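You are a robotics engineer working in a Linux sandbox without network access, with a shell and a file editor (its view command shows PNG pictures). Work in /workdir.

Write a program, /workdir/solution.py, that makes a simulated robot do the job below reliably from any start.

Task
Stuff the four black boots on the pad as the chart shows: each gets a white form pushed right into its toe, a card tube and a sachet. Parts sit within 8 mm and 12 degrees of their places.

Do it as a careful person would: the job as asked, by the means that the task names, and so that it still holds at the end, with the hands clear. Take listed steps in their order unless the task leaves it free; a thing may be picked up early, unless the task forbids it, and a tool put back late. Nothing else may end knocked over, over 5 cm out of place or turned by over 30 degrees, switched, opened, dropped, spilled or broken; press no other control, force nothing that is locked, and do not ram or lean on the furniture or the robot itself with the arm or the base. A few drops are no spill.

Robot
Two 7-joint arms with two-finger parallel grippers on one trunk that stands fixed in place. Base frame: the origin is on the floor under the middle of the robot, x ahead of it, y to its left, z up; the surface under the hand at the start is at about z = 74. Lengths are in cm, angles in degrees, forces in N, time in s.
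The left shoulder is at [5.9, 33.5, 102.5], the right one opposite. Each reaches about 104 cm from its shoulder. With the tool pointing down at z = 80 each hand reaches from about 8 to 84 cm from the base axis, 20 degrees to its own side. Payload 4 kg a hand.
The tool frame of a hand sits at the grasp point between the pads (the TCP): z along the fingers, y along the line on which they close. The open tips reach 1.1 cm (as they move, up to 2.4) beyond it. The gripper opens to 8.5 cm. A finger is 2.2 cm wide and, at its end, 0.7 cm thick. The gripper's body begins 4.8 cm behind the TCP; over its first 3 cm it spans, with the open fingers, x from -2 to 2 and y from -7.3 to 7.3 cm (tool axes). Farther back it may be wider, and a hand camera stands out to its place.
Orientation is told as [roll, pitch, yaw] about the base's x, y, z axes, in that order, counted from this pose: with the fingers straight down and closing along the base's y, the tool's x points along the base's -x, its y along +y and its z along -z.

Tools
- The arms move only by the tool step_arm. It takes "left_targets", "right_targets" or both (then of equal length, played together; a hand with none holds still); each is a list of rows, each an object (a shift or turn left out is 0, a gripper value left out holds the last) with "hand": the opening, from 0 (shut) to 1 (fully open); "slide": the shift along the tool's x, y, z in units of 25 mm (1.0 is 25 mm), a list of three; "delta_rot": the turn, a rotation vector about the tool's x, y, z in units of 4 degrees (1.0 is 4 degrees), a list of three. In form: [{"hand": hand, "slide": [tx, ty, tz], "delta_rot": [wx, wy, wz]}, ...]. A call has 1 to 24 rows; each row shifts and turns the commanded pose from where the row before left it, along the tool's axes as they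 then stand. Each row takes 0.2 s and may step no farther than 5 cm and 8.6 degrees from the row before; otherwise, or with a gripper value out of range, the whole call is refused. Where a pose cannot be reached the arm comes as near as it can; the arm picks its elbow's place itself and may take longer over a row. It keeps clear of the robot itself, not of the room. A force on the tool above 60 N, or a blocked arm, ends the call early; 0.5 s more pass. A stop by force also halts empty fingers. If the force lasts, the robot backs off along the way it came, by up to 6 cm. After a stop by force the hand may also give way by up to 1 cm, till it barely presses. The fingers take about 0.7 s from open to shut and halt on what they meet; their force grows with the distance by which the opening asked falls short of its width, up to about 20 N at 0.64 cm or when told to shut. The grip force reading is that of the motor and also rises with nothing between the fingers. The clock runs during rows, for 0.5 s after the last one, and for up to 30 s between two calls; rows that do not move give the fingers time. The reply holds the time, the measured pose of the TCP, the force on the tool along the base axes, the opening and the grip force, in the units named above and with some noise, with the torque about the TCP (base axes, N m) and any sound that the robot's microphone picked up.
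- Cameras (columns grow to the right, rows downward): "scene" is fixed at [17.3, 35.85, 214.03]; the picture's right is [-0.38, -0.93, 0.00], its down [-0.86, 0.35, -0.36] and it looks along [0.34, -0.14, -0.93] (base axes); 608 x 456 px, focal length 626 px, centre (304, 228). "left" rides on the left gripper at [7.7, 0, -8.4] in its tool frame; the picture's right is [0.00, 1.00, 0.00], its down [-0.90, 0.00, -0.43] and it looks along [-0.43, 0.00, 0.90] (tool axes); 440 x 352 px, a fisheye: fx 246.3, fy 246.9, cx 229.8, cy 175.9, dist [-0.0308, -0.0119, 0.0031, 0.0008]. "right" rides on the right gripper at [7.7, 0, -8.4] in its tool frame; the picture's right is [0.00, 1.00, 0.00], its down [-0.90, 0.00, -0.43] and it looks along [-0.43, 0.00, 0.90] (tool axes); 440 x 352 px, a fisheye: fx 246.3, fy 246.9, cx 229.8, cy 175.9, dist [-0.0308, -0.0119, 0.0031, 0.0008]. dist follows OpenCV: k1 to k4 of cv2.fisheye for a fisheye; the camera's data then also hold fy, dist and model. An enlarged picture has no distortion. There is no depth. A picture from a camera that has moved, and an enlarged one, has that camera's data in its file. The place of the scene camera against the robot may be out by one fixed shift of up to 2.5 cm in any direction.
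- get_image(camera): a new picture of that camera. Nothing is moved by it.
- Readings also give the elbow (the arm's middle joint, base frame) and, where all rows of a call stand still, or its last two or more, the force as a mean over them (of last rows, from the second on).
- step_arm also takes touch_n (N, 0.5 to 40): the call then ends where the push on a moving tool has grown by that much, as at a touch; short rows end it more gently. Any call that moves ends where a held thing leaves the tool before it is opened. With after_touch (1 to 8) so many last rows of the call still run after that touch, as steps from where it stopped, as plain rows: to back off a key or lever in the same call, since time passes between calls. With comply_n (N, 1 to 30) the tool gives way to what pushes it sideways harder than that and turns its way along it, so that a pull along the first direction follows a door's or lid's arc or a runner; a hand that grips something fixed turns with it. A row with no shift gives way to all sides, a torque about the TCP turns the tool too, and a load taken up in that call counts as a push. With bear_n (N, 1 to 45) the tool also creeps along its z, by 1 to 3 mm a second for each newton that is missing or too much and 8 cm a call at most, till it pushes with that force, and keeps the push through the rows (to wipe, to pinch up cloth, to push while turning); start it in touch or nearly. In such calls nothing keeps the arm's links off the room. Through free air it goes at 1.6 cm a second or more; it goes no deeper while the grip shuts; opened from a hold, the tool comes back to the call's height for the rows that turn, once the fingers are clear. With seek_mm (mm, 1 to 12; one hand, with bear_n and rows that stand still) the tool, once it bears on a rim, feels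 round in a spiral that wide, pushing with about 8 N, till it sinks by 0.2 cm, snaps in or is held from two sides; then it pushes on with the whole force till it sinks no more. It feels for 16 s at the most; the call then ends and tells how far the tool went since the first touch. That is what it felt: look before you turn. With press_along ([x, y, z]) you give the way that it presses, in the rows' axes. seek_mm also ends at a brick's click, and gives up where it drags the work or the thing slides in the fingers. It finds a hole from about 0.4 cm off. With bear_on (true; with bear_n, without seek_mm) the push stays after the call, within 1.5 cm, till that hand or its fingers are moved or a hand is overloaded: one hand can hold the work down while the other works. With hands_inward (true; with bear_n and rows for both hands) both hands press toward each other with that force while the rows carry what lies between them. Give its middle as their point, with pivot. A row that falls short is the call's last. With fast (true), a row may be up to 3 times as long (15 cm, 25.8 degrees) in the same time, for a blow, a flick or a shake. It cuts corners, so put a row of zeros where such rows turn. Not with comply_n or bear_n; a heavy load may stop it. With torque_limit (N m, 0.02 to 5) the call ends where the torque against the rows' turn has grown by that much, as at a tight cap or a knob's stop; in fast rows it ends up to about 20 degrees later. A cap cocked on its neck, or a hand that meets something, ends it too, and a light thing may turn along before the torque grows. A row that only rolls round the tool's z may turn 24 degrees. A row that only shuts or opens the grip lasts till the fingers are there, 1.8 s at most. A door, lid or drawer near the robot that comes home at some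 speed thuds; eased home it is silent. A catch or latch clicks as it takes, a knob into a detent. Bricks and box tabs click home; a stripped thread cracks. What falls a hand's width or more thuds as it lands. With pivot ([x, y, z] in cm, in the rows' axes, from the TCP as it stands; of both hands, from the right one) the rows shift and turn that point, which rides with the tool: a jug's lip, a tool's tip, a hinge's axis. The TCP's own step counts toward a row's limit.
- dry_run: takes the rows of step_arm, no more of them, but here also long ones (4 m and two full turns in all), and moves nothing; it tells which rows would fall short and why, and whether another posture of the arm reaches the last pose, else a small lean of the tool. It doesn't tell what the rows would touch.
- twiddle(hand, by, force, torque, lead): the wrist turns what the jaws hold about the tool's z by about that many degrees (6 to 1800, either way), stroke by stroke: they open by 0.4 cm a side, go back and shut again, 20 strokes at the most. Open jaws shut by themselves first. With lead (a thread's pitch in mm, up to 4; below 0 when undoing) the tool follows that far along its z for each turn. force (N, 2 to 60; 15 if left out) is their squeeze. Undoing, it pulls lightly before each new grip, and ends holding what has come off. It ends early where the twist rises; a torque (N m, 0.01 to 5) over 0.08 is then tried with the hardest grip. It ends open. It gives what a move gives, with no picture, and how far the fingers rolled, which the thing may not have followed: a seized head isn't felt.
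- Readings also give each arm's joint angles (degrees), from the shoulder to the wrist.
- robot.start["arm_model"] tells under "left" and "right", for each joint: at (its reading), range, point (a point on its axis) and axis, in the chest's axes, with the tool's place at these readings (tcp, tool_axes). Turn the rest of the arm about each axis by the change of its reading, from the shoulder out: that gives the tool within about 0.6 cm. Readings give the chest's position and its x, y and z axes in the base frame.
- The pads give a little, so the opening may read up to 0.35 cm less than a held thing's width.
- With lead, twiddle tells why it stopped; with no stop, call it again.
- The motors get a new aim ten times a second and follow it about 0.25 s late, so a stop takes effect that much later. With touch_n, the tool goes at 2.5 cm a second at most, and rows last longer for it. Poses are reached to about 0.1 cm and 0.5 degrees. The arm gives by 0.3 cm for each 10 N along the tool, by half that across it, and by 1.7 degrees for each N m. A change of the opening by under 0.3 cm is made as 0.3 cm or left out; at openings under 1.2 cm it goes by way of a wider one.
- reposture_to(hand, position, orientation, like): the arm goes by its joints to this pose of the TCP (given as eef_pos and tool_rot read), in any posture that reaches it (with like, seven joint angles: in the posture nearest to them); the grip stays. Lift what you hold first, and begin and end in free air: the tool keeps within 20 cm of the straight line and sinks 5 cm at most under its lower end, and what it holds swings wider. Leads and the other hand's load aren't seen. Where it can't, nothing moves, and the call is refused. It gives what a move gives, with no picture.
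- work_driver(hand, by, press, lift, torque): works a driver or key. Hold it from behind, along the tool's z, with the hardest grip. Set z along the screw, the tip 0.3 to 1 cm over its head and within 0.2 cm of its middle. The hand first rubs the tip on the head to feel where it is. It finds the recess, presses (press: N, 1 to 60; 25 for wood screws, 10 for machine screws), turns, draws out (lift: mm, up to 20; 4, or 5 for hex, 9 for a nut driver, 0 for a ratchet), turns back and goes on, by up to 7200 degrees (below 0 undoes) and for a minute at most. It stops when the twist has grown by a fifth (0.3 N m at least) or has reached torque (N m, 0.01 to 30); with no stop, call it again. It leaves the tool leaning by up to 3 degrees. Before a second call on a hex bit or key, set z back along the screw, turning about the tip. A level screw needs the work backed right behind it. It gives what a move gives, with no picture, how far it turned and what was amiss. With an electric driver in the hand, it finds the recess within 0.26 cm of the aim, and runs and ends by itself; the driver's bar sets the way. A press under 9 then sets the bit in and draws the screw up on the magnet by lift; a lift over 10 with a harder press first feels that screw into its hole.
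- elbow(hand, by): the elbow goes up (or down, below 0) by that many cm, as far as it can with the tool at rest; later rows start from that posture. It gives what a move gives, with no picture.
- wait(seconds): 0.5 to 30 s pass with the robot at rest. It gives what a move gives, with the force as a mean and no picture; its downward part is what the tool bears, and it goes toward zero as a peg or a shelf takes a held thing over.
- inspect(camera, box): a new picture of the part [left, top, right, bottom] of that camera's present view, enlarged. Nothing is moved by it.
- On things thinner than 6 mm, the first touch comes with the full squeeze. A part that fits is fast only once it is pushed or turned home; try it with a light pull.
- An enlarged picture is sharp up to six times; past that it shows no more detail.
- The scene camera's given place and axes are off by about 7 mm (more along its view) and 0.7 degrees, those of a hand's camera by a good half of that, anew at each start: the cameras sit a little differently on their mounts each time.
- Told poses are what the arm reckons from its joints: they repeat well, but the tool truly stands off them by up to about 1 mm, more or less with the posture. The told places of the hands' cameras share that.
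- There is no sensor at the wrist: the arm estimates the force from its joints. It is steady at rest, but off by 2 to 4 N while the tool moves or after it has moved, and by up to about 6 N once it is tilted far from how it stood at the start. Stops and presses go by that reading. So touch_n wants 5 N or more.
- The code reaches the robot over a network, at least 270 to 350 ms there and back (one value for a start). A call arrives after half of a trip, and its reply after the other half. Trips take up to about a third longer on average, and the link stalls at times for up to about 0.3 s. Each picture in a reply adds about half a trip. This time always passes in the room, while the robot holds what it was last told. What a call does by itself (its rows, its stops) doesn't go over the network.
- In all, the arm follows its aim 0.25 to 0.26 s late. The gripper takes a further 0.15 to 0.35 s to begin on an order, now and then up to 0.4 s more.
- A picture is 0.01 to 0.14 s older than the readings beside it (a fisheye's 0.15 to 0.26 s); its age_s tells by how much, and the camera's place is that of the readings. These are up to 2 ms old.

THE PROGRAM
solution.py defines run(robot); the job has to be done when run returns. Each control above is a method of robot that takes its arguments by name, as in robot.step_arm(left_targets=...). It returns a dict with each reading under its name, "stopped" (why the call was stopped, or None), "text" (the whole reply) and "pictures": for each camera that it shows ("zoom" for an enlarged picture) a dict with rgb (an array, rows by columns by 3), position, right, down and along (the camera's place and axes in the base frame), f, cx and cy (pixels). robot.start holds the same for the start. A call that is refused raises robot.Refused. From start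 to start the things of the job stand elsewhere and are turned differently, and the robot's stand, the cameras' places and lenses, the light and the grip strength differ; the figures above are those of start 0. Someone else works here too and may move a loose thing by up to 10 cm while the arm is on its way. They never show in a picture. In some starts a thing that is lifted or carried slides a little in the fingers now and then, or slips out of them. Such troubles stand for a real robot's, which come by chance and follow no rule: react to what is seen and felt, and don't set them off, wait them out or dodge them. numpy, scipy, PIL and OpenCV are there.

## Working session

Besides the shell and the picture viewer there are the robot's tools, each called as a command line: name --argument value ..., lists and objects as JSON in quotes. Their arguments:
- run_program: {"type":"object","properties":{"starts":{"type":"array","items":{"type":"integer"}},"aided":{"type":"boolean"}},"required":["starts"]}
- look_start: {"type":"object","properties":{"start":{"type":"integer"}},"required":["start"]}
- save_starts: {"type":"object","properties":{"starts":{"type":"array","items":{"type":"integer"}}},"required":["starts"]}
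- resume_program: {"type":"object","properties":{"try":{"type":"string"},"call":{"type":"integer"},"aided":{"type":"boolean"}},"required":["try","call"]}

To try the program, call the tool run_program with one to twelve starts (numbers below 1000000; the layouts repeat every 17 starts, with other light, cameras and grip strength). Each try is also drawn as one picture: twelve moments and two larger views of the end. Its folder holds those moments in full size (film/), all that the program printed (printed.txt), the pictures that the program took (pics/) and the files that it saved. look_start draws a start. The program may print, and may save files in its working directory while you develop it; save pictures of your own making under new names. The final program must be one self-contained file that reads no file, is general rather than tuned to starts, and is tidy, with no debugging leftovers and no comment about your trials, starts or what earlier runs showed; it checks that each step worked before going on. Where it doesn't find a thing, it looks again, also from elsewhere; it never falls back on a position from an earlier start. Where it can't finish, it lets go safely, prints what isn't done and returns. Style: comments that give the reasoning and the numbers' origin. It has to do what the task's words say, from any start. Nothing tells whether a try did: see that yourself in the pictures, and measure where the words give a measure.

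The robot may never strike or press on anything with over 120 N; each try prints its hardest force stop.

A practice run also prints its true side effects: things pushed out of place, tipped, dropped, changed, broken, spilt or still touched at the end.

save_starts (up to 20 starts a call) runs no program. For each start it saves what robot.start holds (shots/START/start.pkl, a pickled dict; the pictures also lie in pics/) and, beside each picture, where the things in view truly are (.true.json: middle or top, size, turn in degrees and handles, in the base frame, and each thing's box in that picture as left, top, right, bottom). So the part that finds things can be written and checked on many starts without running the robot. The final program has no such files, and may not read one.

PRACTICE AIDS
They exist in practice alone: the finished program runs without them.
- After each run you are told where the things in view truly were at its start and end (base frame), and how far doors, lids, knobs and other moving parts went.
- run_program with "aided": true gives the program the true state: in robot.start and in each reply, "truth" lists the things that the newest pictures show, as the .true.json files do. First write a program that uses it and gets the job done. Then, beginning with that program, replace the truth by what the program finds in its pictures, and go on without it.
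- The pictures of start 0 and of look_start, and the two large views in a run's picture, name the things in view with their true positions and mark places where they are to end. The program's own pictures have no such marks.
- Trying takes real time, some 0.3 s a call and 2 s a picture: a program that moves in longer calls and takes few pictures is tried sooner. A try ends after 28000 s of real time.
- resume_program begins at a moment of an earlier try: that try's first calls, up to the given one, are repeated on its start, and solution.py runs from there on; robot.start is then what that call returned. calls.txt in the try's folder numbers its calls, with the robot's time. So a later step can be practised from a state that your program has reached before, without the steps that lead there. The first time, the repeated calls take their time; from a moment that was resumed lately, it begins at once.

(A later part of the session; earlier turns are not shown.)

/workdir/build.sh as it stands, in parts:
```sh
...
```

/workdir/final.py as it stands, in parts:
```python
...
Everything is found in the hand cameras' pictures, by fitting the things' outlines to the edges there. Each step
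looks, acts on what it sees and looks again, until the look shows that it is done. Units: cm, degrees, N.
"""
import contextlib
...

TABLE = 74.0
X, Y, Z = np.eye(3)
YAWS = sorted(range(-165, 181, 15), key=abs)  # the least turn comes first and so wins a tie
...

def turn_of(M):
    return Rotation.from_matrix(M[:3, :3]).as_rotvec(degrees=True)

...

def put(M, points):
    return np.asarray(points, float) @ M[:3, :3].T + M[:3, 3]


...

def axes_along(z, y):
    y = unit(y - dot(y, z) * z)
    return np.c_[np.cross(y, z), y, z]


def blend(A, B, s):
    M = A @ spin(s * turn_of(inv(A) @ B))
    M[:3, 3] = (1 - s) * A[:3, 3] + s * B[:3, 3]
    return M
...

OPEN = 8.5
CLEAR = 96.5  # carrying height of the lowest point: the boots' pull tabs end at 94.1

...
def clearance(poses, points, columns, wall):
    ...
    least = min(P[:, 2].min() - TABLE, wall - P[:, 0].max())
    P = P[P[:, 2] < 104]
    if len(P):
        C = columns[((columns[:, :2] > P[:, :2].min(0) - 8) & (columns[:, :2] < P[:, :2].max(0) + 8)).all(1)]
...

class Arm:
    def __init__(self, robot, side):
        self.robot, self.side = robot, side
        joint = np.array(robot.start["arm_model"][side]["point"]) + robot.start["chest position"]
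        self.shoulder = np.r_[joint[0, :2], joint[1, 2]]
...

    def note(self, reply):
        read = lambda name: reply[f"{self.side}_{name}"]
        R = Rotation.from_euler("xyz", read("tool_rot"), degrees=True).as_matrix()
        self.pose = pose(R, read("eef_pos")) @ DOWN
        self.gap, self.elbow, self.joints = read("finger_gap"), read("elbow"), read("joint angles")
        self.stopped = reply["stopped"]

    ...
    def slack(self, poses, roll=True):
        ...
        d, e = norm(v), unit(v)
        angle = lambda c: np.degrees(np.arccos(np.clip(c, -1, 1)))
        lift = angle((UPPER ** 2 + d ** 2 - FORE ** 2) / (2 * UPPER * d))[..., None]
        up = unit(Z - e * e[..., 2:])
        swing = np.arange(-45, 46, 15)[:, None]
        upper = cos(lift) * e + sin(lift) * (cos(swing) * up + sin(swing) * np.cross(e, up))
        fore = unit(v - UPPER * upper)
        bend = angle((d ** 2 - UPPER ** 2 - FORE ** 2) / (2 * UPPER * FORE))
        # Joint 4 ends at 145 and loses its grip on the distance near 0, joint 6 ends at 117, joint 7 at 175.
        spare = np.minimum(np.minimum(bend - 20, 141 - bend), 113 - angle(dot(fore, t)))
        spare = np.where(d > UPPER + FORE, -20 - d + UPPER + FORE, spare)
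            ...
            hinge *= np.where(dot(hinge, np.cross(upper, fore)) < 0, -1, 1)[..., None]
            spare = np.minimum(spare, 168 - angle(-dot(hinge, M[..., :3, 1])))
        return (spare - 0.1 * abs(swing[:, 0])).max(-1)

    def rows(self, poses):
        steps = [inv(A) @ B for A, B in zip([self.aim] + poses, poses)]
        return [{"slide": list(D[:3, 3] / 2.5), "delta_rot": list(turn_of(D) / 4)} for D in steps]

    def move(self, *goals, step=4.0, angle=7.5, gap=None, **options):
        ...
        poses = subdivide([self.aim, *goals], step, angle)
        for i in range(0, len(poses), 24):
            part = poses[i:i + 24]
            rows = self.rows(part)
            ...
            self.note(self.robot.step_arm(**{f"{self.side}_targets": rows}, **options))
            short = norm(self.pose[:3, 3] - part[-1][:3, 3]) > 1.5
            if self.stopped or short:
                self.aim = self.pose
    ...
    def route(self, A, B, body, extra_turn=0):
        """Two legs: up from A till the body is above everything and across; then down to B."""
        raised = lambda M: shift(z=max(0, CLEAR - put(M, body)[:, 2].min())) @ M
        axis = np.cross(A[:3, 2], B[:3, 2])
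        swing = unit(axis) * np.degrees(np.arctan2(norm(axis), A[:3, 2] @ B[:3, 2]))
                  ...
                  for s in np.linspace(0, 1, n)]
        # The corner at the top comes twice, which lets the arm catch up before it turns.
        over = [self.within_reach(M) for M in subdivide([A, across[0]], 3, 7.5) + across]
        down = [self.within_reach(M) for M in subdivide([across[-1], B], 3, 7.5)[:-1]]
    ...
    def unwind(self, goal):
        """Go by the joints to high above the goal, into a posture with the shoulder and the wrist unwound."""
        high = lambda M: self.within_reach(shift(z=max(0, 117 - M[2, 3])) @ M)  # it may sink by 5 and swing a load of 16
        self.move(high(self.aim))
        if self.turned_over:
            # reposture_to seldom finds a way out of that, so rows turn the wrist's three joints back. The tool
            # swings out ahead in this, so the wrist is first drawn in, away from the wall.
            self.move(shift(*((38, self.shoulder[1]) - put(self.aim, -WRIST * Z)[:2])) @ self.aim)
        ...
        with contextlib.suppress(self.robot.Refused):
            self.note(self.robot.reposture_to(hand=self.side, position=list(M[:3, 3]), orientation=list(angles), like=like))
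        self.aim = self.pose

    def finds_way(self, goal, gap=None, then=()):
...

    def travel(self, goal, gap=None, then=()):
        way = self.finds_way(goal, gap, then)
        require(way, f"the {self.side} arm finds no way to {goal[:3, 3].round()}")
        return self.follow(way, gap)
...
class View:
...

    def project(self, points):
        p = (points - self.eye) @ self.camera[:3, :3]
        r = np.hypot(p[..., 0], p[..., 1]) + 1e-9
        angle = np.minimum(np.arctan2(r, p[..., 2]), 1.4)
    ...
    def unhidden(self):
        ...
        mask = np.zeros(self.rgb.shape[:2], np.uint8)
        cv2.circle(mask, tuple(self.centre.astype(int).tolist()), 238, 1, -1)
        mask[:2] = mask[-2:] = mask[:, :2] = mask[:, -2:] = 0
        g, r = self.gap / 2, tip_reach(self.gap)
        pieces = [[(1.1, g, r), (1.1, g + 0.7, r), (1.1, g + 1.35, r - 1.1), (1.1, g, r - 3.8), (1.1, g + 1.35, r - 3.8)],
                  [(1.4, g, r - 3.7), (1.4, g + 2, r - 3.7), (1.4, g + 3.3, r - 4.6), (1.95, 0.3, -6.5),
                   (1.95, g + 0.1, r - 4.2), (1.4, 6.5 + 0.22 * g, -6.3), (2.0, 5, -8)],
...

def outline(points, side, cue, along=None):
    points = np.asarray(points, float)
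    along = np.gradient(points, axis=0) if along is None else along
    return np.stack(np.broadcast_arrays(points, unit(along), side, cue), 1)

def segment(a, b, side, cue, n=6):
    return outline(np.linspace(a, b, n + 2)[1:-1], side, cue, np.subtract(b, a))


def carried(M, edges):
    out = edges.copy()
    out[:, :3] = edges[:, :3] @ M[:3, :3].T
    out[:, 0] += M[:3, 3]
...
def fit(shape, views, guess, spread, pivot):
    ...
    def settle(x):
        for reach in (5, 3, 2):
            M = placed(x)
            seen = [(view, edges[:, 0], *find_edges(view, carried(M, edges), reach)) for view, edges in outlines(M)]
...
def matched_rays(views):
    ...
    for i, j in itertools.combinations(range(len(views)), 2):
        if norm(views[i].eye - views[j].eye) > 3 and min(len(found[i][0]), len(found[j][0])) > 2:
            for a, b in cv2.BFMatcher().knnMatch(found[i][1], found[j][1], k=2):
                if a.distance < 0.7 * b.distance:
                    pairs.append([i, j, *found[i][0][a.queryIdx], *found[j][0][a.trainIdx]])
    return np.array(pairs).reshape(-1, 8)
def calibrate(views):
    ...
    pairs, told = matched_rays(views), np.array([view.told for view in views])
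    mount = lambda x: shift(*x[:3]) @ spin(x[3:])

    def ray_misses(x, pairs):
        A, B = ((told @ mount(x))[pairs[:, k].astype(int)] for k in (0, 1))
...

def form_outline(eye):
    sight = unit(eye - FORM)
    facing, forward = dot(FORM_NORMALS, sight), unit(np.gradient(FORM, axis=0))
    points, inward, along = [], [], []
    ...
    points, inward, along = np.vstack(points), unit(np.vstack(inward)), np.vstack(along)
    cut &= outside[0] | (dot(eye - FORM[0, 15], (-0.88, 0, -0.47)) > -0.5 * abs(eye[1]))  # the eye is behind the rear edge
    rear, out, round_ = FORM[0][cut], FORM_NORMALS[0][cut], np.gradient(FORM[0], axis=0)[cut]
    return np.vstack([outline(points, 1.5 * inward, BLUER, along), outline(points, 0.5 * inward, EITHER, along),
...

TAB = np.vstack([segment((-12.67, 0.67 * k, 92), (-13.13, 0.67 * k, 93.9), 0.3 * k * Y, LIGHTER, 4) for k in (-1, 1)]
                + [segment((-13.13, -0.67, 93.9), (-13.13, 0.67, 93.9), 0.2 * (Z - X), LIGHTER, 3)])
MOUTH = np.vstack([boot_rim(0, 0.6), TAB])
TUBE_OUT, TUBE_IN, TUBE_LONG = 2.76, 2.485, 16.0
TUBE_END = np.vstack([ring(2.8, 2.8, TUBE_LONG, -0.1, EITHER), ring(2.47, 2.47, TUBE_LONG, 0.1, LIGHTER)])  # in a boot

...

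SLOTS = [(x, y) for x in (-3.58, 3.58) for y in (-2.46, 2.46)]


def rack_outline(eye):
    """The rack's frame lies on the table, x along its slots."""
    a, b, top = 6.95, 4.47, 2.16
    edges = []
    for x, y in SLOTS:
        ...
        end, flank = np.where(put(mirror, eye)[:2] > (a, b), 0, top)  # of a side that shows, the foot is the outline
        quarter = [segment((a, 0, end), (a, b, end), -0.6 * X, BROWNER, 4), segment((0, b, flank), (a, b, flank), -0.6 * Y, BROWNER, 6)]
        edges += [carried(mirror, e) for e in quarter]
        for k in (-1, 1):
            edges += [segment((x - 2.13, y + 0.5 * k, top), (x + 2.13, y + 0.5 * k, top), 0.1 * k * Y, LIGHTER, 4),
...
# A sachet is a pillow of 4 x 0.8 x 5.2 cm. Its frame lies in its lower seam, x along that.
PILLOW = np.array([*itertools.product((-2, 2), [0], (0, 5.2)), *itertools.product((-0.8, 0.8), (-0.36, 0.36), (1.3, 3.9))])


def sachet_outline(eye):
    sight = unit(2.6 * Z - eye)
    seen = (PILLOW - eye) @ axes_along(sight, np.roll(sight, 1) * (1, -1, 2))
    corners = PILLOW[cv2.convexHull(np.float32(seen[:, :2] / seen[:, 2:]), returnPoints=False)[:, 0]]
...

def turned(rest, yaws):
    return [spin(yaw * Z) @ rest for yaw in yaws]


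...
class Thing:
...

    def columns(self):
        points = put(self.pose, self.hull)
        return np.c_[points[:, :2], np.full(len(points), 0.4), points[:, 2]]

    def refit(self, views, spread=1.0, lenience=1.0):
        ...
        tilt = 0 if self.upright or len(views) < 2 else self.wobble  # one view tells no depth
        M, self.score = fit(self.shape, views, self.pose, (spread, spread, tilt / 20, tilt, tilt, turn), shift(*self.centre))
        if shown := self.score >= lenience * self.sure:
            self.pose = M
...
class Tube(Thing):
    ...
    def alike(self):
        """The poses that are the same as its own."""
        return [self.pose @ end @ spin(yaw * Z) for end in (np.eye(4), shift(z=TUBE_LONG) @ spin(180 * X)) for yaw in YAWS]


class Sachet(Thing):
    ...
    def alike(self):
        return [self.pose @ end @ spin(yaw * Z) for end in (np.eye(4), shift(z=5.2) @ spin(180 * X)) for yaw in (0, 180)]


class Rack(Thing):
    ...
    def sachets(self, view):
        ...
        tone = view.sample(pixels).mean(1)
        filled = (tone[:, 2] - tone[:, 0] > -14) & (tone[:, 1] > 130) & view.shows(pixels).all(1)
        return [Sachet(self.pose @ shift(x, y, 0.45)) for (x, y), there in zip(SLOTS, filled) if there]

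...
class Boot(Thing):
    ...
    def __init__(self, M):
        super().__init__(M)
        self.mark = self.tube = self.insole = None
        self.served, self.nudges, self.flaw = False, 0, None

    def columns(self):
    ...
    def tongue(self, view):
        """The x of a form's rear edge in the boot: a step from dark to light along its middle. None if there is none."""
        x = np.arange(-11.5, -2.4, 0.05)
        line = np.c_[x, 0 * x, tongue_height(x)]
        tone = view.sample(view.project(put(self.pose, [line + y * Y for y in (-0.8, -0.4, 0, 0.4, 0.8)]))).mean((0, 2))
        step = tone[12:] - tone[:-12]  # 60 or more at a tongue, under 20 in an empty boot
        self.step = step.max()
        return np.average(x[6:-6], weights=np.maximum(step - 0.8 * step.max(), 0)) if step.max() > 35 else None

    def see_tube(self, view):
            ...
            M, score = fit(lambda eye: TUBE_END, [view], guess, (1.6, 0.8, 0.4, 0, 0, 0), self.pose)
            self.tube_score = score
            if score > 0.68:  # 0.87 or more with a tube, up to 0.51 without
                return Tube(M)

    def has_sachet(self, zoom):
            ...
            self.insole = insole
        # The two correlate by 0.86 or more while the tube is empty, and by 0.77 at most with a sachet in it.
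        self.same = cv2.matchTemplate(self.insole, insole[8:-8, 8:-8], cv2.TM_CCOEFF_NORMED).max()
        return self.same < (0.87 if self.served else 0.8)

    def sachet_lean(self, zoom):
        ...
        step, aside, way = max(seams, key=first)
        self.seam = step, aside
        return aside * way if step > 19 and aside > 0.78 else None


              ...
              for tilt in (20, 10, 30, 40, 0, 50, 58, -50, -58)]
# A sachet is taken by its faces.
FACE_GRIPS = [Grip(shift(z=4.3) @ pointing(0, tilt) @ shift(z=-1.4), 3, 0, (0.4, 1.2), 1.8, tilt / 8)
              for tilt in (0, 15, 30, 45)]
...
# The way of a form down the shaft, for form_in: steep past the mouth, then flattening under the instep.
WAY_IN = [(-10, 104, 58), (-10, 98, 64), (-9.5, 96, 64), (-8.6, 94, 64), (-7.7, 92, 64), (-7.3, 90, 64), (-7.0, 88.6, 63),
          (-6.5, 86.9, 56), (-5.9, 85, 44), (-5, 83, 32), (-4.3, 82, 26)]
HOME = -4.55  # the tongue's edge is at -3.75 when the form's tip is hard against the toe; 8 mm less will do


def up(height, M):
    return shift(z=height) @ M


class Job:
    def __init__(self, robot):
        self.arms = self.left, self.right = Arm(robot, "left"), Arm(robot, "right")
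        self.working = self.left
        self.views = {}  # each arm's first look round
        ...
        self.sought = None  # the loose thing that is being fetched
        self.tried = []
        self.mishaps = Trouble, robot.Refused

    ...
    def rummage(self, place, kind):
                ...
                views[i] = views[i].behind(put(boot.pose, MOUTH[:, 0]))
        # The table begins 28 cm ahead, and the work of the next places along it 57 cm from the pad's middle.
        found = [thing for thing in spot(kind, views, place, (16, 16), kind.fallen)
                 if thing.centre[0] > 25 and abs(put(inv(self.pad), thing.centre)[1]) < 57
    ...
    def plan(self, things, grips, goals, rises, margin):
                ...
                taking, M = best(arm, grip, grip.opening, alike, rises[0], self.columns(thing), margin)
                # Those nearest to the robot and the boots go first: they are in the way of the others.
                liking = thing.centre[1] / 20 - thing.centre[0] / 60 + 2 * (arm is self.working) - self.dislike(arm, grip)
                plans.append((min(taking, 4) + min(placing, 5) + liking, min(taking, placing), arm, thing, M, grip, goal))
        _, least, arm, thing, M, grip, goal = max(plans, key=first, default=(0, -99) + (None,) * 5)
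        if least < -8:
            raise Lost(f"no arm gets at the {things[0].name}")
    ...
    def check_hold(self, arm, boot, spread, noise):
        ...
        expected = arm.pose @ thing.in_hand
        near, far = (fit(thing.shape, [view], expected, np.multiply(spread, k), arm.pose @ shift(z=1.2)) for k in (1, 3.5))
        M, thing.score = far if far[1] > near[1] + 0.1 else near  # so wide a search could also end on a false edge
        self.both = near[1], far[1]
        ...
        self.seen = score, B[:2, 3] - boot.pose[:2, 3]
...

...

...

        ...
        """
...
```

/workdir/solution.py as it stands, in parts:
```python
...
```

```bash
cd /workdir && cat > ed1.py <<'EOF'
def rep(f, *pairs):
    s = open('src/' + f).read()
    for a, b in pairs:
        assert s.count(a) == 1, (f, a, s.count(a))
        s = s.replace(a, b)
    open('src/' + f, 'w').write(s)

rep('a_a_doc.py', ('''looks, acts on what it sees and looks again, until the look shows that it is done. Units: cm, degrees, N.
''', '''looks, acts on what it sees and looks again, until the look shows that it is done; so a slip, a miss or a thing
that has been moved only costs another round. Units: cm, degrees, N.

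From the top down: poses, the hand's outline, an arm, pictures, the things' shapes, the things, grips, the job.
'''))

rep('a_base.py',
    ('TABLE = 74.0\n', 'TABLE = 74.0  # the height of its top, as told\n'),
    ('''def put(M, points):
''', '''def put(M, points):
    """Points given in the frame M, in the frame that M is given in."""
'''),
    ('''def axes_along(z, y):
''', '''def axes_along(z, y):
    """Axes with this z, and a y as near to the given one as can be."""
'''),
    ('''def blend(A, B, s):
''', '''def blend(A, B, s):
    """The pose at the fraction s of the way from A to B."""
'''),
    ('OPEN = 8.5\n', 'OPEN = 8.5  # the widest gap, as told\n'),
    ('    P = P[P[:, 2] < 104]\n', '    P = P[P[:, 2] < 104]  # the tallest column is the chart, up to 101\n'),
    ('''def turn_of(M):''', '''def up(height, M):
    return shift(z=height) @ M


def turn_of(M):'''),
)

rep('b_arm.py',
    ('''class Arm:
''', '''class Arm:
    """An arm with its hand and camera: moves to poses in the base frame, and ways there that it can follow."""

'''),
    ('''    def note(self, reply):
        read = lambda name: reply[f"{self.side}_{name}"]
        R = Rotation.from_euler("xyz", read("tool_rot"), degrees=True).as_matrix()
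        self.pose = pose(R, read("eef_pos")) @ DOWN
        self.gap, self.elbow, self.joints = read("finger_gap"), read("elbow"), read("joint angles")
''', '''    def note(self, reply):
        place, angles, self.gap, self.elbow, self.joints = (
            reply[f"{self.side}_{name}"] for name in ("eef_pos", "tool_rot", "finger_gap", "elbow", "joint angles"))
        self.pose = pose(Rotation.from_euler("xyz", angles, degrees=True).as_matrix(), place) @ DOWN
'''),
    ('''        angle = lambda c: np.degrees(np.arccos(np.clip(c, -1, 1)))
        lift = angle((UPPER ** 2 + d ** 2 - FORE ** 2) / (2 * UPPER * d))[..., None]
        up = unit(Z - e * e[..., 2:])
        swing = np.arange(-45, 46, 15)[:, None]
        upper = cos(lift) * e + sin(lift) * (cos(swing) * up + sin(swing) * np.cross(e, up))
        fore = unit(v - UPPER * upper)
        bend = angle((d ** 2''', '''        lift = acos((UPPER ** 2 + d ** 2 - FORE ** 2) / (2 * UPPER * d))[..., None]
        above = unit(Z - e * e[..., 2:])
        swing = np.arange(-45, 46, 15)[:, None]
        upper = cos(lift) * e + sin(lift) * (cos(swing) * above + sin(swing) * np.cross(e, above))
        fore = unit(v - UPPER * upper)
        bend = acos((d ** 2'''),
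    ('113 - angle(dot(fore, t))', '113 - acos(dot(fore, t))'),
    ('168 - angle(-dot(hinge', '168 - acos(-dot(hinge'),
    ('''    def rows(self, poses):
''', '''    def rows(self, poses):
        """The steps from pose to pose, in the rows' units of 2.5 cm and 4 degrees."""
'''),
    ('        for i in range(0, len(poses), 24):\n', '        for i in range(0, len(poses), 24):  # a call takes 24 rows\n'),
    ('''part[-1][:3, 3]) > 1.5
''', '''part[-1][:3, 3]) > 1.5  # more than the arm gives under 40 N
'''),
    ('''        raised = lambda M: shift(z=max(0, CLEAR - put(M, body)[:, 2].min())) @ M
''', '''        def raised(M):
            return up(max(0, CLEAR - put(M, body)[:, 2].min()), M)

'''),
    ('''        # The corner at the top comes twice, which lets the arm catch up before it turns.
''', '''        # The pose at the top comes twice: the arm follows a row late and would otherwise cut that corner.
'''),
    ('''        high = lambda M: self.within_reach(shift(z=max(0, 117 - M[2, 3])) @ M)  # it may sink by 5 and swing a load of 16
''', '''        def high(M):
            return self.within_reach(up(max(0, 117 - M[2, 3]), M))  # it may sink by 5 and swing a load of 16

'''),
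    ('''            # reposture_to seldom finds a way out of that, so rows turn the wrist's three joints back. The tool
''', '''            # reposture_to may refuse the way out of that, so rows turn the wrist's three joints back. The tool
'''),
    ('''            self.note(self.robot.reposture_to(hand=self.side, position=list(M[:3, 3]), orientation=list(angles), like=like))
''', '''            self.note(self.robot.reposture_to(hand=self.side, position=list(M[:3, 3]), orientation=list(angles),
                                              like=like))
'''),
    ('''    def travel(self, goal, gap=None, then=()):
''', '''    def travel(self, goal, gap=None, then=()):
        """Go to the goal over the top of everything; False if the move was stopped."""
'''),
)
rep('a_base.py', ('''def axes_along(z, y):''', '''def acos(c):
    return np.degrees(np.arccos(np.clip(c, -1, 1)))


def axes_along(z, y):'''))

rep('d_view.py',
    ('''        pieces = [[(1.1, g, r), (1.1, g + 0.7, r), (1.1, g + 1.35, r - 1.1), (1.1, g, r - 3.8), (1.1, g + 1.35, r - 3.8)],
''', '''        # Corners of a finger, of its links and of the palm, in the tool frame, as they show in the camera.
        pieces = [[(1.1, g, r), (1.1, g + 0.7, r), (1.1, g + 1.35, r - 1.1), (1.1, g + 1.35, r - 3.8),
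                   (1.1, g, r - 3.8)],
'''),
    ('''238, 1, -1)
''', '''238, 1, -1)  # the radius of the lens's circle
'''),
    ('''    def project(self, points):
''', '''    def project(self, points):
        """The pixels of points in the base frame, by OpenCV's fisheye model."""
'''),
    ('''def outline(points, side, cue, along=None):
''', '''def outline(points, side, cue, along=None):
    """Edge elements at the points of a curve."""
'''),
    ('''def segment(a, b, side, cue, n=6):
''', '''def segment(a, b, side, cue, n=6):
    """Edge elements on the line from a to b."""
'''),
    ('''def carried(M, edges):
''', '''def carried(M, edges):
    """The outline of a thing at the pose M."""
'''),
    ('''        for reach in (5, 3, 2):
''', '''        for reach in (5, 3, 2):  # pixels
'''),
    ('''        if norm(views[i].eye - views[j].eye) > 3 and min(len(found[i][0]), len(found[j][0])) > 2:
''', '''        if norm(views[i].eye - views[j].eye) > 3 and min(len(found[i][0]), len(found[j][0])) > 2:
'''),
    ('''                if a.distance < 0.7 * b.distance:
''', '''                if a.distance < 0.7 * b.distance:  # Lowe's ratio test
'''),
    ('''    mount = lambda x: shift(*x[:3]) @ spin(x[3:])

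''', '''
    def mount(x):
        return shift(*x[:3]) @ spin(x[3:])

'''),
)

rep('e_shapes.py',
    ('''    cut &= outside[0] | (dot(eye - FORM[0, 15], (-0.88, 0, -0.47)) > -0.5 * abs(eye[1]))  # the eye is behind the rear edge
''', '''    behind = dot(eye - FORM[0, 15], (-0.88, 0, -0.47)) > -0.5 * abs(eye[1])  # the plane of the rear edge
    cut &= outside[0] | behind
'''),
    ('''        quarter = [segment((a, 0, end), (a, b, end), -0.6 * X, BROWNER, 4), segment((0, b, flank), (a, b, flank), -0.6 * Y, BROWNER, 6)]
''', '''        quarter = [segment((a, 0, end), (a, b, end), -0.6 * X, BROWNER, 4),
                   segment((0, b, flank), (a, b, flank), -0.6 * Y, BROWNER, 6)]
'''),
    ('''PILLOW = np.array([*itertools.product((-2, 2), [0], (0, 5.2)), *itertools.product((-0.8, 0.8), (-0.36, 0.36), (1.3, 3.9))])
''', '''PILLOW = np.array([*itertools.product((-2, 2), [0], (0, 5.2)),
                   *itertools.product((-0.8, 0.8), (-0.36, 0.36), (1.3, 3.9))])
'''),
    ('''TAB = np.vstack(''', '''# The pull tab stands at the back of the mouth, and tells the heel's end from the toe's.
TAB = np.vstack('''),
    ('''TUBE_OUT, TUBE_IN, TUBE_LONG = 2.76, 2.485, 16.0
''', '''TUBE_OUT, TUBE_IN, TUBE_LONG = 2.76, 2.485, 16.0  # its radii and its length
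'''),
    ('''SLOTS = [(x, y) for x in (-3.58, 3.58) for y in (-2.46, 2.46)]
''', '''SLOTS = [(x, y) for x in (-3.58, 3.58) for y in (-2.46, 2.46)]  # in the sachets' rack; each is 4.26 by 1
'''),
    ('''    a, b, top = 6.95, 4.47, 2.16
''', '''    a, b, top = 6.95, 4.47, 2.16  # half its length, half its width, its height
'''),
    ('''def form_outline(eye):
''', '''def form_outline(eye):
    """Where the shell turns away from the eye, and those of its free edges that face it."""
'''),
    ('''def sachet_outline(eye):
''', '''def sachet_outline(eye):
    """The hull of its corners, as the eye sees them."""
'''),
)

rep('f_things.py',
    ('''        M, self.score = fit(self.shape, views, self.pose, (spread, spread, tilt / 20, tilt, tilt, turn), shift(*self.centre))
''', '''        freedom = (spread, spread, tilt / 20, tilt, tilt, turn)
        M, self.score = fit(self.shape, views, self.pose, freedom, shift(*self.centre))
'''),
    ('''        return [self.pose @ end @ spin(yaw * Z) for end in (np.eye(4), shift(z=TUBE_LONG) @ spin(180 * X)) for yaw in YAWS]
''', '''        ends = np.eye(4), shift(z=TUBE_LONG) @ spin(180 * X)
        return [self.pose @ end @ spin(yaw * Z) for end in ends for yaw in YAWS]
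'''),
    ('''        return [self.pose @ end @ spin(yaw * Z) for end in (np.eye(4), shift(z=5.2) @ spin(180 * X)) for yaw in (0, 180)]
''', '''        ends = np.eye(4), shift(z=5.2) @ spin(180 * X)
        return [self.pose @ end @ spin(yaw * Z) for end in ends for yaw in (0, 180)]
'''),
    ('''        tone = view.sample(view.project(put(self.pose, [line + y * Y for y in (-0.8, -0.4, 0, 0.4, 0.8)]))).mean((0, 2))
        step = tone[12:] - tone[:-12]  # 60 or more at a tongue, under 20 in an empty boot
        self.step = step.max()
''', '''        lines = put(self.pose, [line + y * Y for y in (-0.8, -0.4, 0, 0.4, 0.8)])
        tone = view.sample(view.project(lines)).mean((0, 2))
        step = tone[12:] - tone[:-12]  # white pulp against the lining makes 60 or more, the insole's print under 20
'''),
    ('''        """The x of a form's rear edge in the boot: a step from dark to light along its middle. None if there is none."""
''', '''        """The x of a form's rear edge in the boot, a step from dark to light along its middle; or None."""
'''),
    ('''            self.tube_score = score
            if score > 0.68:  # 0.87 or more with a tube, up to 0.51 without
''', '''            if score > 0.68:  # halfway between a tube's end (0.87) and the seams of an empty boot (0.5)
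'''),
    ('''        # The two correlate by 0.86 or more while the tube is empty, and by 0.77 at most with a sachet in it.
        self.same = cv2.matchTemplate(self.insole, insole[8:-8, 8:-8], cv2.TM_CCOEFF_NORMED).max()
        return self.same < (0.87 if self.served else 0.8)
''', '''        # Grain alone leaves a correlation of over 0.86; a sachet hides so much of the print that it falls below 0.77.
        same = cv2.matchTemplate(self.insole, insole[8:-8, 8:-8], cv2.TM_CCOEFF_NORMED).max()
        return same < (0.87 if self.served else 0.8)
'''),
    ('''        self.seam = step, aside
        return aside * way if step > 19 and aside > 0.78 else None
''', '''        return aside * way if step > 19 and aside > 0.78 else None  # 0.78 over its height of 5.2 is 8.5 degrees
'''),
    ('''    def columns(self):
        points = put(self.pose, self.hull)
''', '''    def columns(self):
        """The room that it takes, as upright columns (x, y, radius, top)."""
        points = put(self.pose, self.hull)
'''),
    ('''def turned(rest, yaws):
''', '''def turned(rest, yaws):
    """A resting attitude, turned about the vertical by each of the yaws."""
'''),
    ('''        filled = (tone[:, 2] - tone[:, 0] > -14) & (tone[:, 1] > 130) & view.shows(pixels).all(1)
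''', '''        filled = (tone[:, 2] - tone[:, 0] > -14) & (tone[:, 1] > 130) & view.shows(pixels).all(1)  # not brown, not dark
'''),
    ('''        self.mark = self.tube = self.insole = None
        self.served, self.nudges, self.flaw = False, 0, None
''', '''        self.mark = None  # the pose in which it is found, and has to end
        self.tube = self.insole = None  # the tube in it, and the picture of the insole through that while it is empty
        self.served, self.nudges = False, 0  # whether a sachet has been let go over it, and how often it was righted
        self.flaw = None
'''),
)

rep('h_job.py',
    ('''WAY_IN = [(-10, 104, 58), (-10, 98, 64), (-9.5, 96, 64), (-8.6, 94, 64), (-7.7, 92, 64), (-7.3, 90, 64), (-7.0, 88.6, 63),
          (-6.5, 86.9, 56), (-5.9, 85, 44), (-5, 83, 32), (-4.3, 82, 26)]
''', '''WAY_IN = [(-10, 104, 58), (-10, 98, 64), (-9.5, 96, 64), (-8.6, 94, 64), (-7.7, 92, 64), (-7.3, 90, 64),
          (-7.0, 88.6, 63), (-6.5, 86.9, 56), (-5.9, 85, 44), (-5, 83, 32), (-4.3, 82, 26)]
'''),
    ('''def up(height, M):
    return shift(z=height) @ M


class Job:
''', '''class Job:
    """The forms lie left of the pad, the tubes and the sachets' rack right of it, and the chart stands behind it."""

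'''),
    ('''        self.tried = []
        self.mishaps''', '''        self.tried = []  # the arms and grips that the present step has tried
        self.mishaps'''),
    ('''                # Those nearest to the robot and the boots go first: they are in the way of the others.
                liking = thing.centre[1] / 20 - thing.centre[0] / 60 + 2 * (arm is self.working) - self.dislike(arm, grip)
                plans.append((min(taking, 4) + min(placing, 5) + liking, min(taking, placing), arm, thing, M, grip, goal))
''', '''                # Those nearest to the robot and the boots go first: they are in the way of the others.
                liking = thing.centre[1] / 20 - thing.centre[0] / 60 + 2 * (arm is self.working)
                worth = min(taking, 4) + min(placing, 5) + liking - self.dislike(arm, grip)
                plans.append((worth, min(taking, placing), arm, thing, M, grip, goal))
'''),
    ('''        near, far = (fit(thing.shape, [view], expected, np.multiply(spread, k), arm.pose @ shift(z=1.2)) for k in (1, 3.5))
''', '''        pads = arm.pose @ shift(z=1.2)
        near, far = (fit(thing.shape, [view], expected, np.multiply(spread, k), pads) for k in (1, 3.5))
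'''),
    ('''        self.both = near[1], far[1]
''', ''),
    ('''        self.seen = score, B[:2, 3] - boot.pose[:2, 3]
        require(shown < 0.5 or score > 0.55 * shown and norm(B[:3, 3] - boot.pose[:3, 3]) < 0.8, "the boot is not where it was")
''', '''        there = score > 0.55 * shown and norm(B[:3, 3] - boot.pose[:3, 3]) < 0.8
        require(there or shown < 0.5, "the boot is not where it was")
'''),
    ('''        if norm(off[:2, 3]) < 0.55 and abs(heading(off)) < 4.5:
            return True
        # By the front of its mouth a boot hangs about level, and the inner finger passes a tube.
        grips = [pinch(shift(-0.8, 0, 91) @ pointing(azimuth, tilt), 3.4) for tilt in (0, 15, 30) for azimuth in (90, -90)]
        arm, boot.grip = max(itertools.product(self.arms, grips), key=lambda choice: self.merit(
            choice[0], [up(z, M @ choice[1].pose) for M in (boot.pose, boot.mark) for z in (0, 6)], 3.4, self.columns(boot), 1))
''', '''        if norm(off[:2, 3]) < 0.55 and abs(heading(off)) < 4.5:  # what is in it needs the rest of the 8 mm
            return True

        def merit(choice):
            arm, grip = choice
            poses = [up(z, M @ grip.pose) for M in (boot.pose, boot.mark) for z in (0, 6)]
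            return self.merit(arm, poses, grip.opening, self.columns(boot), 1)

        arm, boot.grip = max(itertools.product(self.arms, BOOT_GRIPS), key=merit)
'''),
    ('''travel(up(5, boot.pose @ boot.grip.pose), 3.4, [goal]), "the arm was stopped")
''', '''travel(up(5, boot.pose @ boot.grip.pose), boot.grip.opening, [goal]),
                "the arm was stopped")
'''),
    ('''            return min(self.merit(arm, poses, 2.6, self.columns(form), 1.5), inside, 4) - self.dislike(arm, grip) - form.centre[0] / 50
''', '''            taking = self.merit(arm, poses, grip.opening, self.columns(form), 1.5)
            return min(taking, inside, 4) - self.dislike(arm, grip) - form.centre[0] / 50  # the nearest goes first
'''),
    ('''            takes.append((self.merit(arm, poses + [up(12, poses[0])], grip.opening, room, 0.8) - self.dislike(arm, grip), arm, grip))
        places = [self.pad @ shift(x, y, TABLE) for x in range(-10, 15, 4) for y in range(32, 49, 4)]
        places.sort(key=lambda M: -clearance([up(5, M)], Form.hull, room + (0, 0, 0, 99), self.wall))  # the most room aside first
''', '''            taking = self.merit(arm, poses + [up(12, poses[0])], grip.opening, room, 0.8)
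            takes.append((taking - self.dislike(arm, grip), arm, grip))
        # Places where the forms are laid out, those with the most room beside them first.
        places = [self.pad @ shift(x, y, TABLE) for x in range(-10, 15, 4) for y in range(32, 49, 4)]
        places.sort(key=lambda M: -clearance([up(5, M)], Form.hull, room + (0, 0, 0, 99), self.wall))
'''),
    ('''            way = [(-10.6, 95, -15), (-11.3, 91, -21), (-11.45, 86.1, -21), (-10.5, 86.5, -21), (-9.5, 87.2, -18), (-9.8, 95, -10)]
''', '''            way = [(-10.6, 95, -15), (-11.3, 91, -21), (-11.45, 86.1, -21),
                   (-10.5, 86.5, -21), (-9.5, 87.2, -18), (-9.8, 95, -10)]
'''),
    ('''        """The fingers go down behind the tongue, at x, and push it forward, leaning so as to clear the mouth."""
''', '''        """The fingers go down behind the tongue, at x, and push it forward, leaning so as to clear the mouth.

        Their way is given as the x and z of their tips in the boot's frame, and their lean toward the toe.
        """
'''),
    ('''        """Stand up a sachet that leans on the wall: the tube is moved within its play, so that its hollow takes an edge.

        It rises all the while, which keeps the sachet's corner from sticking and draws its top up.
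        """
''', '''        """Stand up a sachet that leans on the wall, by moving the tube until its hollow takes one of the edges.

        The tube goes to and fro along the sachet's width, within its play in the boot. It rises as it goes, which
        keeps the sachet's corner from sticking and draws its top up.
        """
'''),
    ('''        goals = [(abs((yaw + 90) % 180 - 90) / 10 - lean / 4, flat(*top, heading(boot.pose) + yaw) @ spin(lean * X) @ shift(z=-depth))
''', '''        goals = [(abs((yaw + 90) % 180 - 90) / 10 - lean / 4,
                  flat(*top, heading(boot.pose) + yaw) @ spin(lean * X) @ shift(z=-depth))
'''),
    ('''        # The table begins 28 cm ahead, and the work of the next places along it 57 cm from the pad's middle.
''', '''        # What lies before the table's edge, at the next workplace along it or in a boot is not to be taken.
'''),
)
rep('g_grips.py',
    ('''# A sachet is taken by its faces.
''', '''# By the front of its mouth a boot hangs about level, and the inner finger passes a tube.
BOOT_GRIPS = [pinch(shift(-0.8, 0, 91) @ pointing(azimuth, tilt), 3.4) for tilt in (0, 15, 30) for azimuth in (90, -90)]
# A sachet is taken by its faces.
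'''))
EOF
python ed1.py && ./build.sh && awk 'length>120{print FILENAME": "FNR": "length": "$0}' src/*.py; python -c "import final"; grep -n "lambda" final.py | grep -v "key=\|staticmethod\|fit(" 
```

```text
180:        read = lambda name: reply[f"{self.side}_{name}"]
206:        angle = lambda c: np.degrees(np.arccos(np.clip(c, -1, 1)))
266:        raised = lambda M: shift(z=max(0, CLEAR - put(M, body)[:, 2].min())) @ M
287:        high = lambda M: self.within_reach(shift(z=max(0, 117 - M[2, 3])) @ M)  # it may sink by 5 and swing a load of 16
603:    mount = lambda x: shift(*x[:3]) @ spin(x[3:])
1344:        self.approach(self.use(arm), form, lambda M: M @ shift(z=-10), form)
1375:        self.approach(self.use(arm), form, lambda M: M @ shift(z=-7), form)
1427:        self.approach(arm, tube, lambda M: up(5, M), tube)
1497:        self.approach(arm, sachet, lambda M: up(6, M), sachet if lies else racks[0] if racks else None)Traceback (most recent call last):
  File "/workdir/ed1.py", line 15, in <module>
    rep('a_base.py',
    ~~~^^^^^^^^^^^^^
        ('TABLE = 74.0\n', 'TABLE = 74.0  # the height of its top, as told\n'),
        ^^^^^^^^^^^^^^^^^^^^^^^^^^^^^^^^^^^^^^^^^^^^^^^^^^^^^^^^^^^^^^^^^^^^^^^
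    ...<18 lines>...
    def turn_of(M):'''),
    ^^^^^^^^^^^^^^^^^^^^
    )
    ^
  File "/workdir/ed1.py", line 4, in rep
    assert s.count(a) == 1, (f, a, s.count(a))
           ^^^^^^^^^^^^^^^
AssertionError: ('a_base.py', 'OPEN = 8.5\n', 0)
```

```bash
cd /workdir && grep -n "OPEN = " src/*.py; grep -n "^def axes_along\|^def clearance\|P\[:, 2\] < 104" src/*.py; diff -r src src_old44
```

```text
src/b_arm.py:5:OPEN = 8.5
src/a_base.py:92:def axes_along(z, y):
src/b_arm.py:28:def clearance(poses, points, columns, wall):
src/b_arm.py:32:    P = P[P[:, 2] < 104]
diff -r src/a_a_doc.py src_old44/a_a_doc.py
4,7c4
< looks, acts on what it sees and looks again, until the look shows that it is done; so a slip, a miss or a thing
< that has been moved only costs another round. Units: cm, degrees, N.
< 
< From the top down: poses, the hand's outline, an arm, pictures, the things' shapes, the things, grips, the job.
---
> looks, acts on what it sees and looks again, until the look shows that it is done. Units: cm, degrees, N.
```

```bash
cd /workdir && cp src_old44/* src/ && python - <<'EOF'
s=open('ed1.py').read()
a="""    ('OPEN = 8.5\\n', 'OPEN = 8.5  # the widest gap, as told\\n'),
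    ('    P = P[P[:, 2] < 104]\\n', '    P = P[P[:, 2] < 104]  # the tallest column is the chart, up to 101\\n'),
"""
assert a in s
s=s.replace(a,'').replace("rep('b_arm.py',\n","rep('b_arm.py',\n"+a)
open('ed1.py','w').write(s)
EOF
python ed1.py && ./build.sh && awk 'length>120{print FILENAME": "FNR": "length": "$0}' src/*.py; python -c "import final"; grep -n " = lambda" final.py; grep -n "[^.a-z_]up\b" final.py | grep -v "up(" | head -20
```

```text
169:    P = P[P[:, 2] < 104]  # the tallest column is the chart, up to 101
216:        """Degrees to spare at the tightest joint for each pose, with the elbow swung up to 45 degrees aside."""
280:        """Two legs: up from A till the body is above everything and across; then down to B."""
322:        like = [-self.outward * np.degrees(np.arctan2(y, x)), 20, 0, 60, 0, 100, 0]  # the elbow up, toward the tool
504:    weight = np.where((peak >= before) & (peak > after) & (peak > 1.5), peak / (abs(peak) + 6), 0)  # grain: up to 1.5
1245:        The hand has to get straight up by the rises at either end, and to pass the thing's neighbours by the margin.
1411:        # With its tip on the table it falls back on its feet from up to 67 degrees.
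1521:        """Stand up a sachet that leans on the wall, by moving the tube until its hollow takes one of the edges.
1524:        keeps the sachet's corner from sticking and draws its top up.
```

```bash
cd /workdir && python - <<'EOF'
s=open('rec.py').read()
s=s.replace("o and round(o,2),round(s.step)))","o and round(o,2)))")
s=s.replace("r.say('tube_in',f'{b.tube_score:.2f}',","r.say('tube_in',")
s=s.replace("r.say('sachet_lean','%.0f %.2f'%b.seam)","r.say('sachet_lean',o)").replace("r.say('has_sachet',o,f'{b.same:.2f}')","r.say('has_sachet',o)")
s=s.replace("'%.2f/%.2f'%s.both,","").replace(",'boot',s.seen))","))")
open('rec.py','w').write(s)
EOF
cp final.py solution.py; cat zs.py
```

```text
"""dev: contact sheet of the last zoom pictures of unaided runs"""
import glob,sys,cv2,numpy as np,ds
ims=[];lab=[]
n=int(sys.argv[2]) if len(sys.argv)>2 else 4
for d in sorted(glob.glob(f'/workdir/runs/{sys.argv[1]}')):
    Zs=sorted(glob.glob(d+'/pics/*zoom*.png'))
    for f in Zs[-n:]:
        im=cv2.imread(f)[...,::-1]; ims.append(im[70:370,70:370]); lab.append(d.split('start')[1]+' '+f.split('/')[-1][:3])
ds.sheet(ims,lab,cols=8,sc=float(sys.argv[3]) if len(sys.argv)>3 else 0.55,g=0.35)
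```

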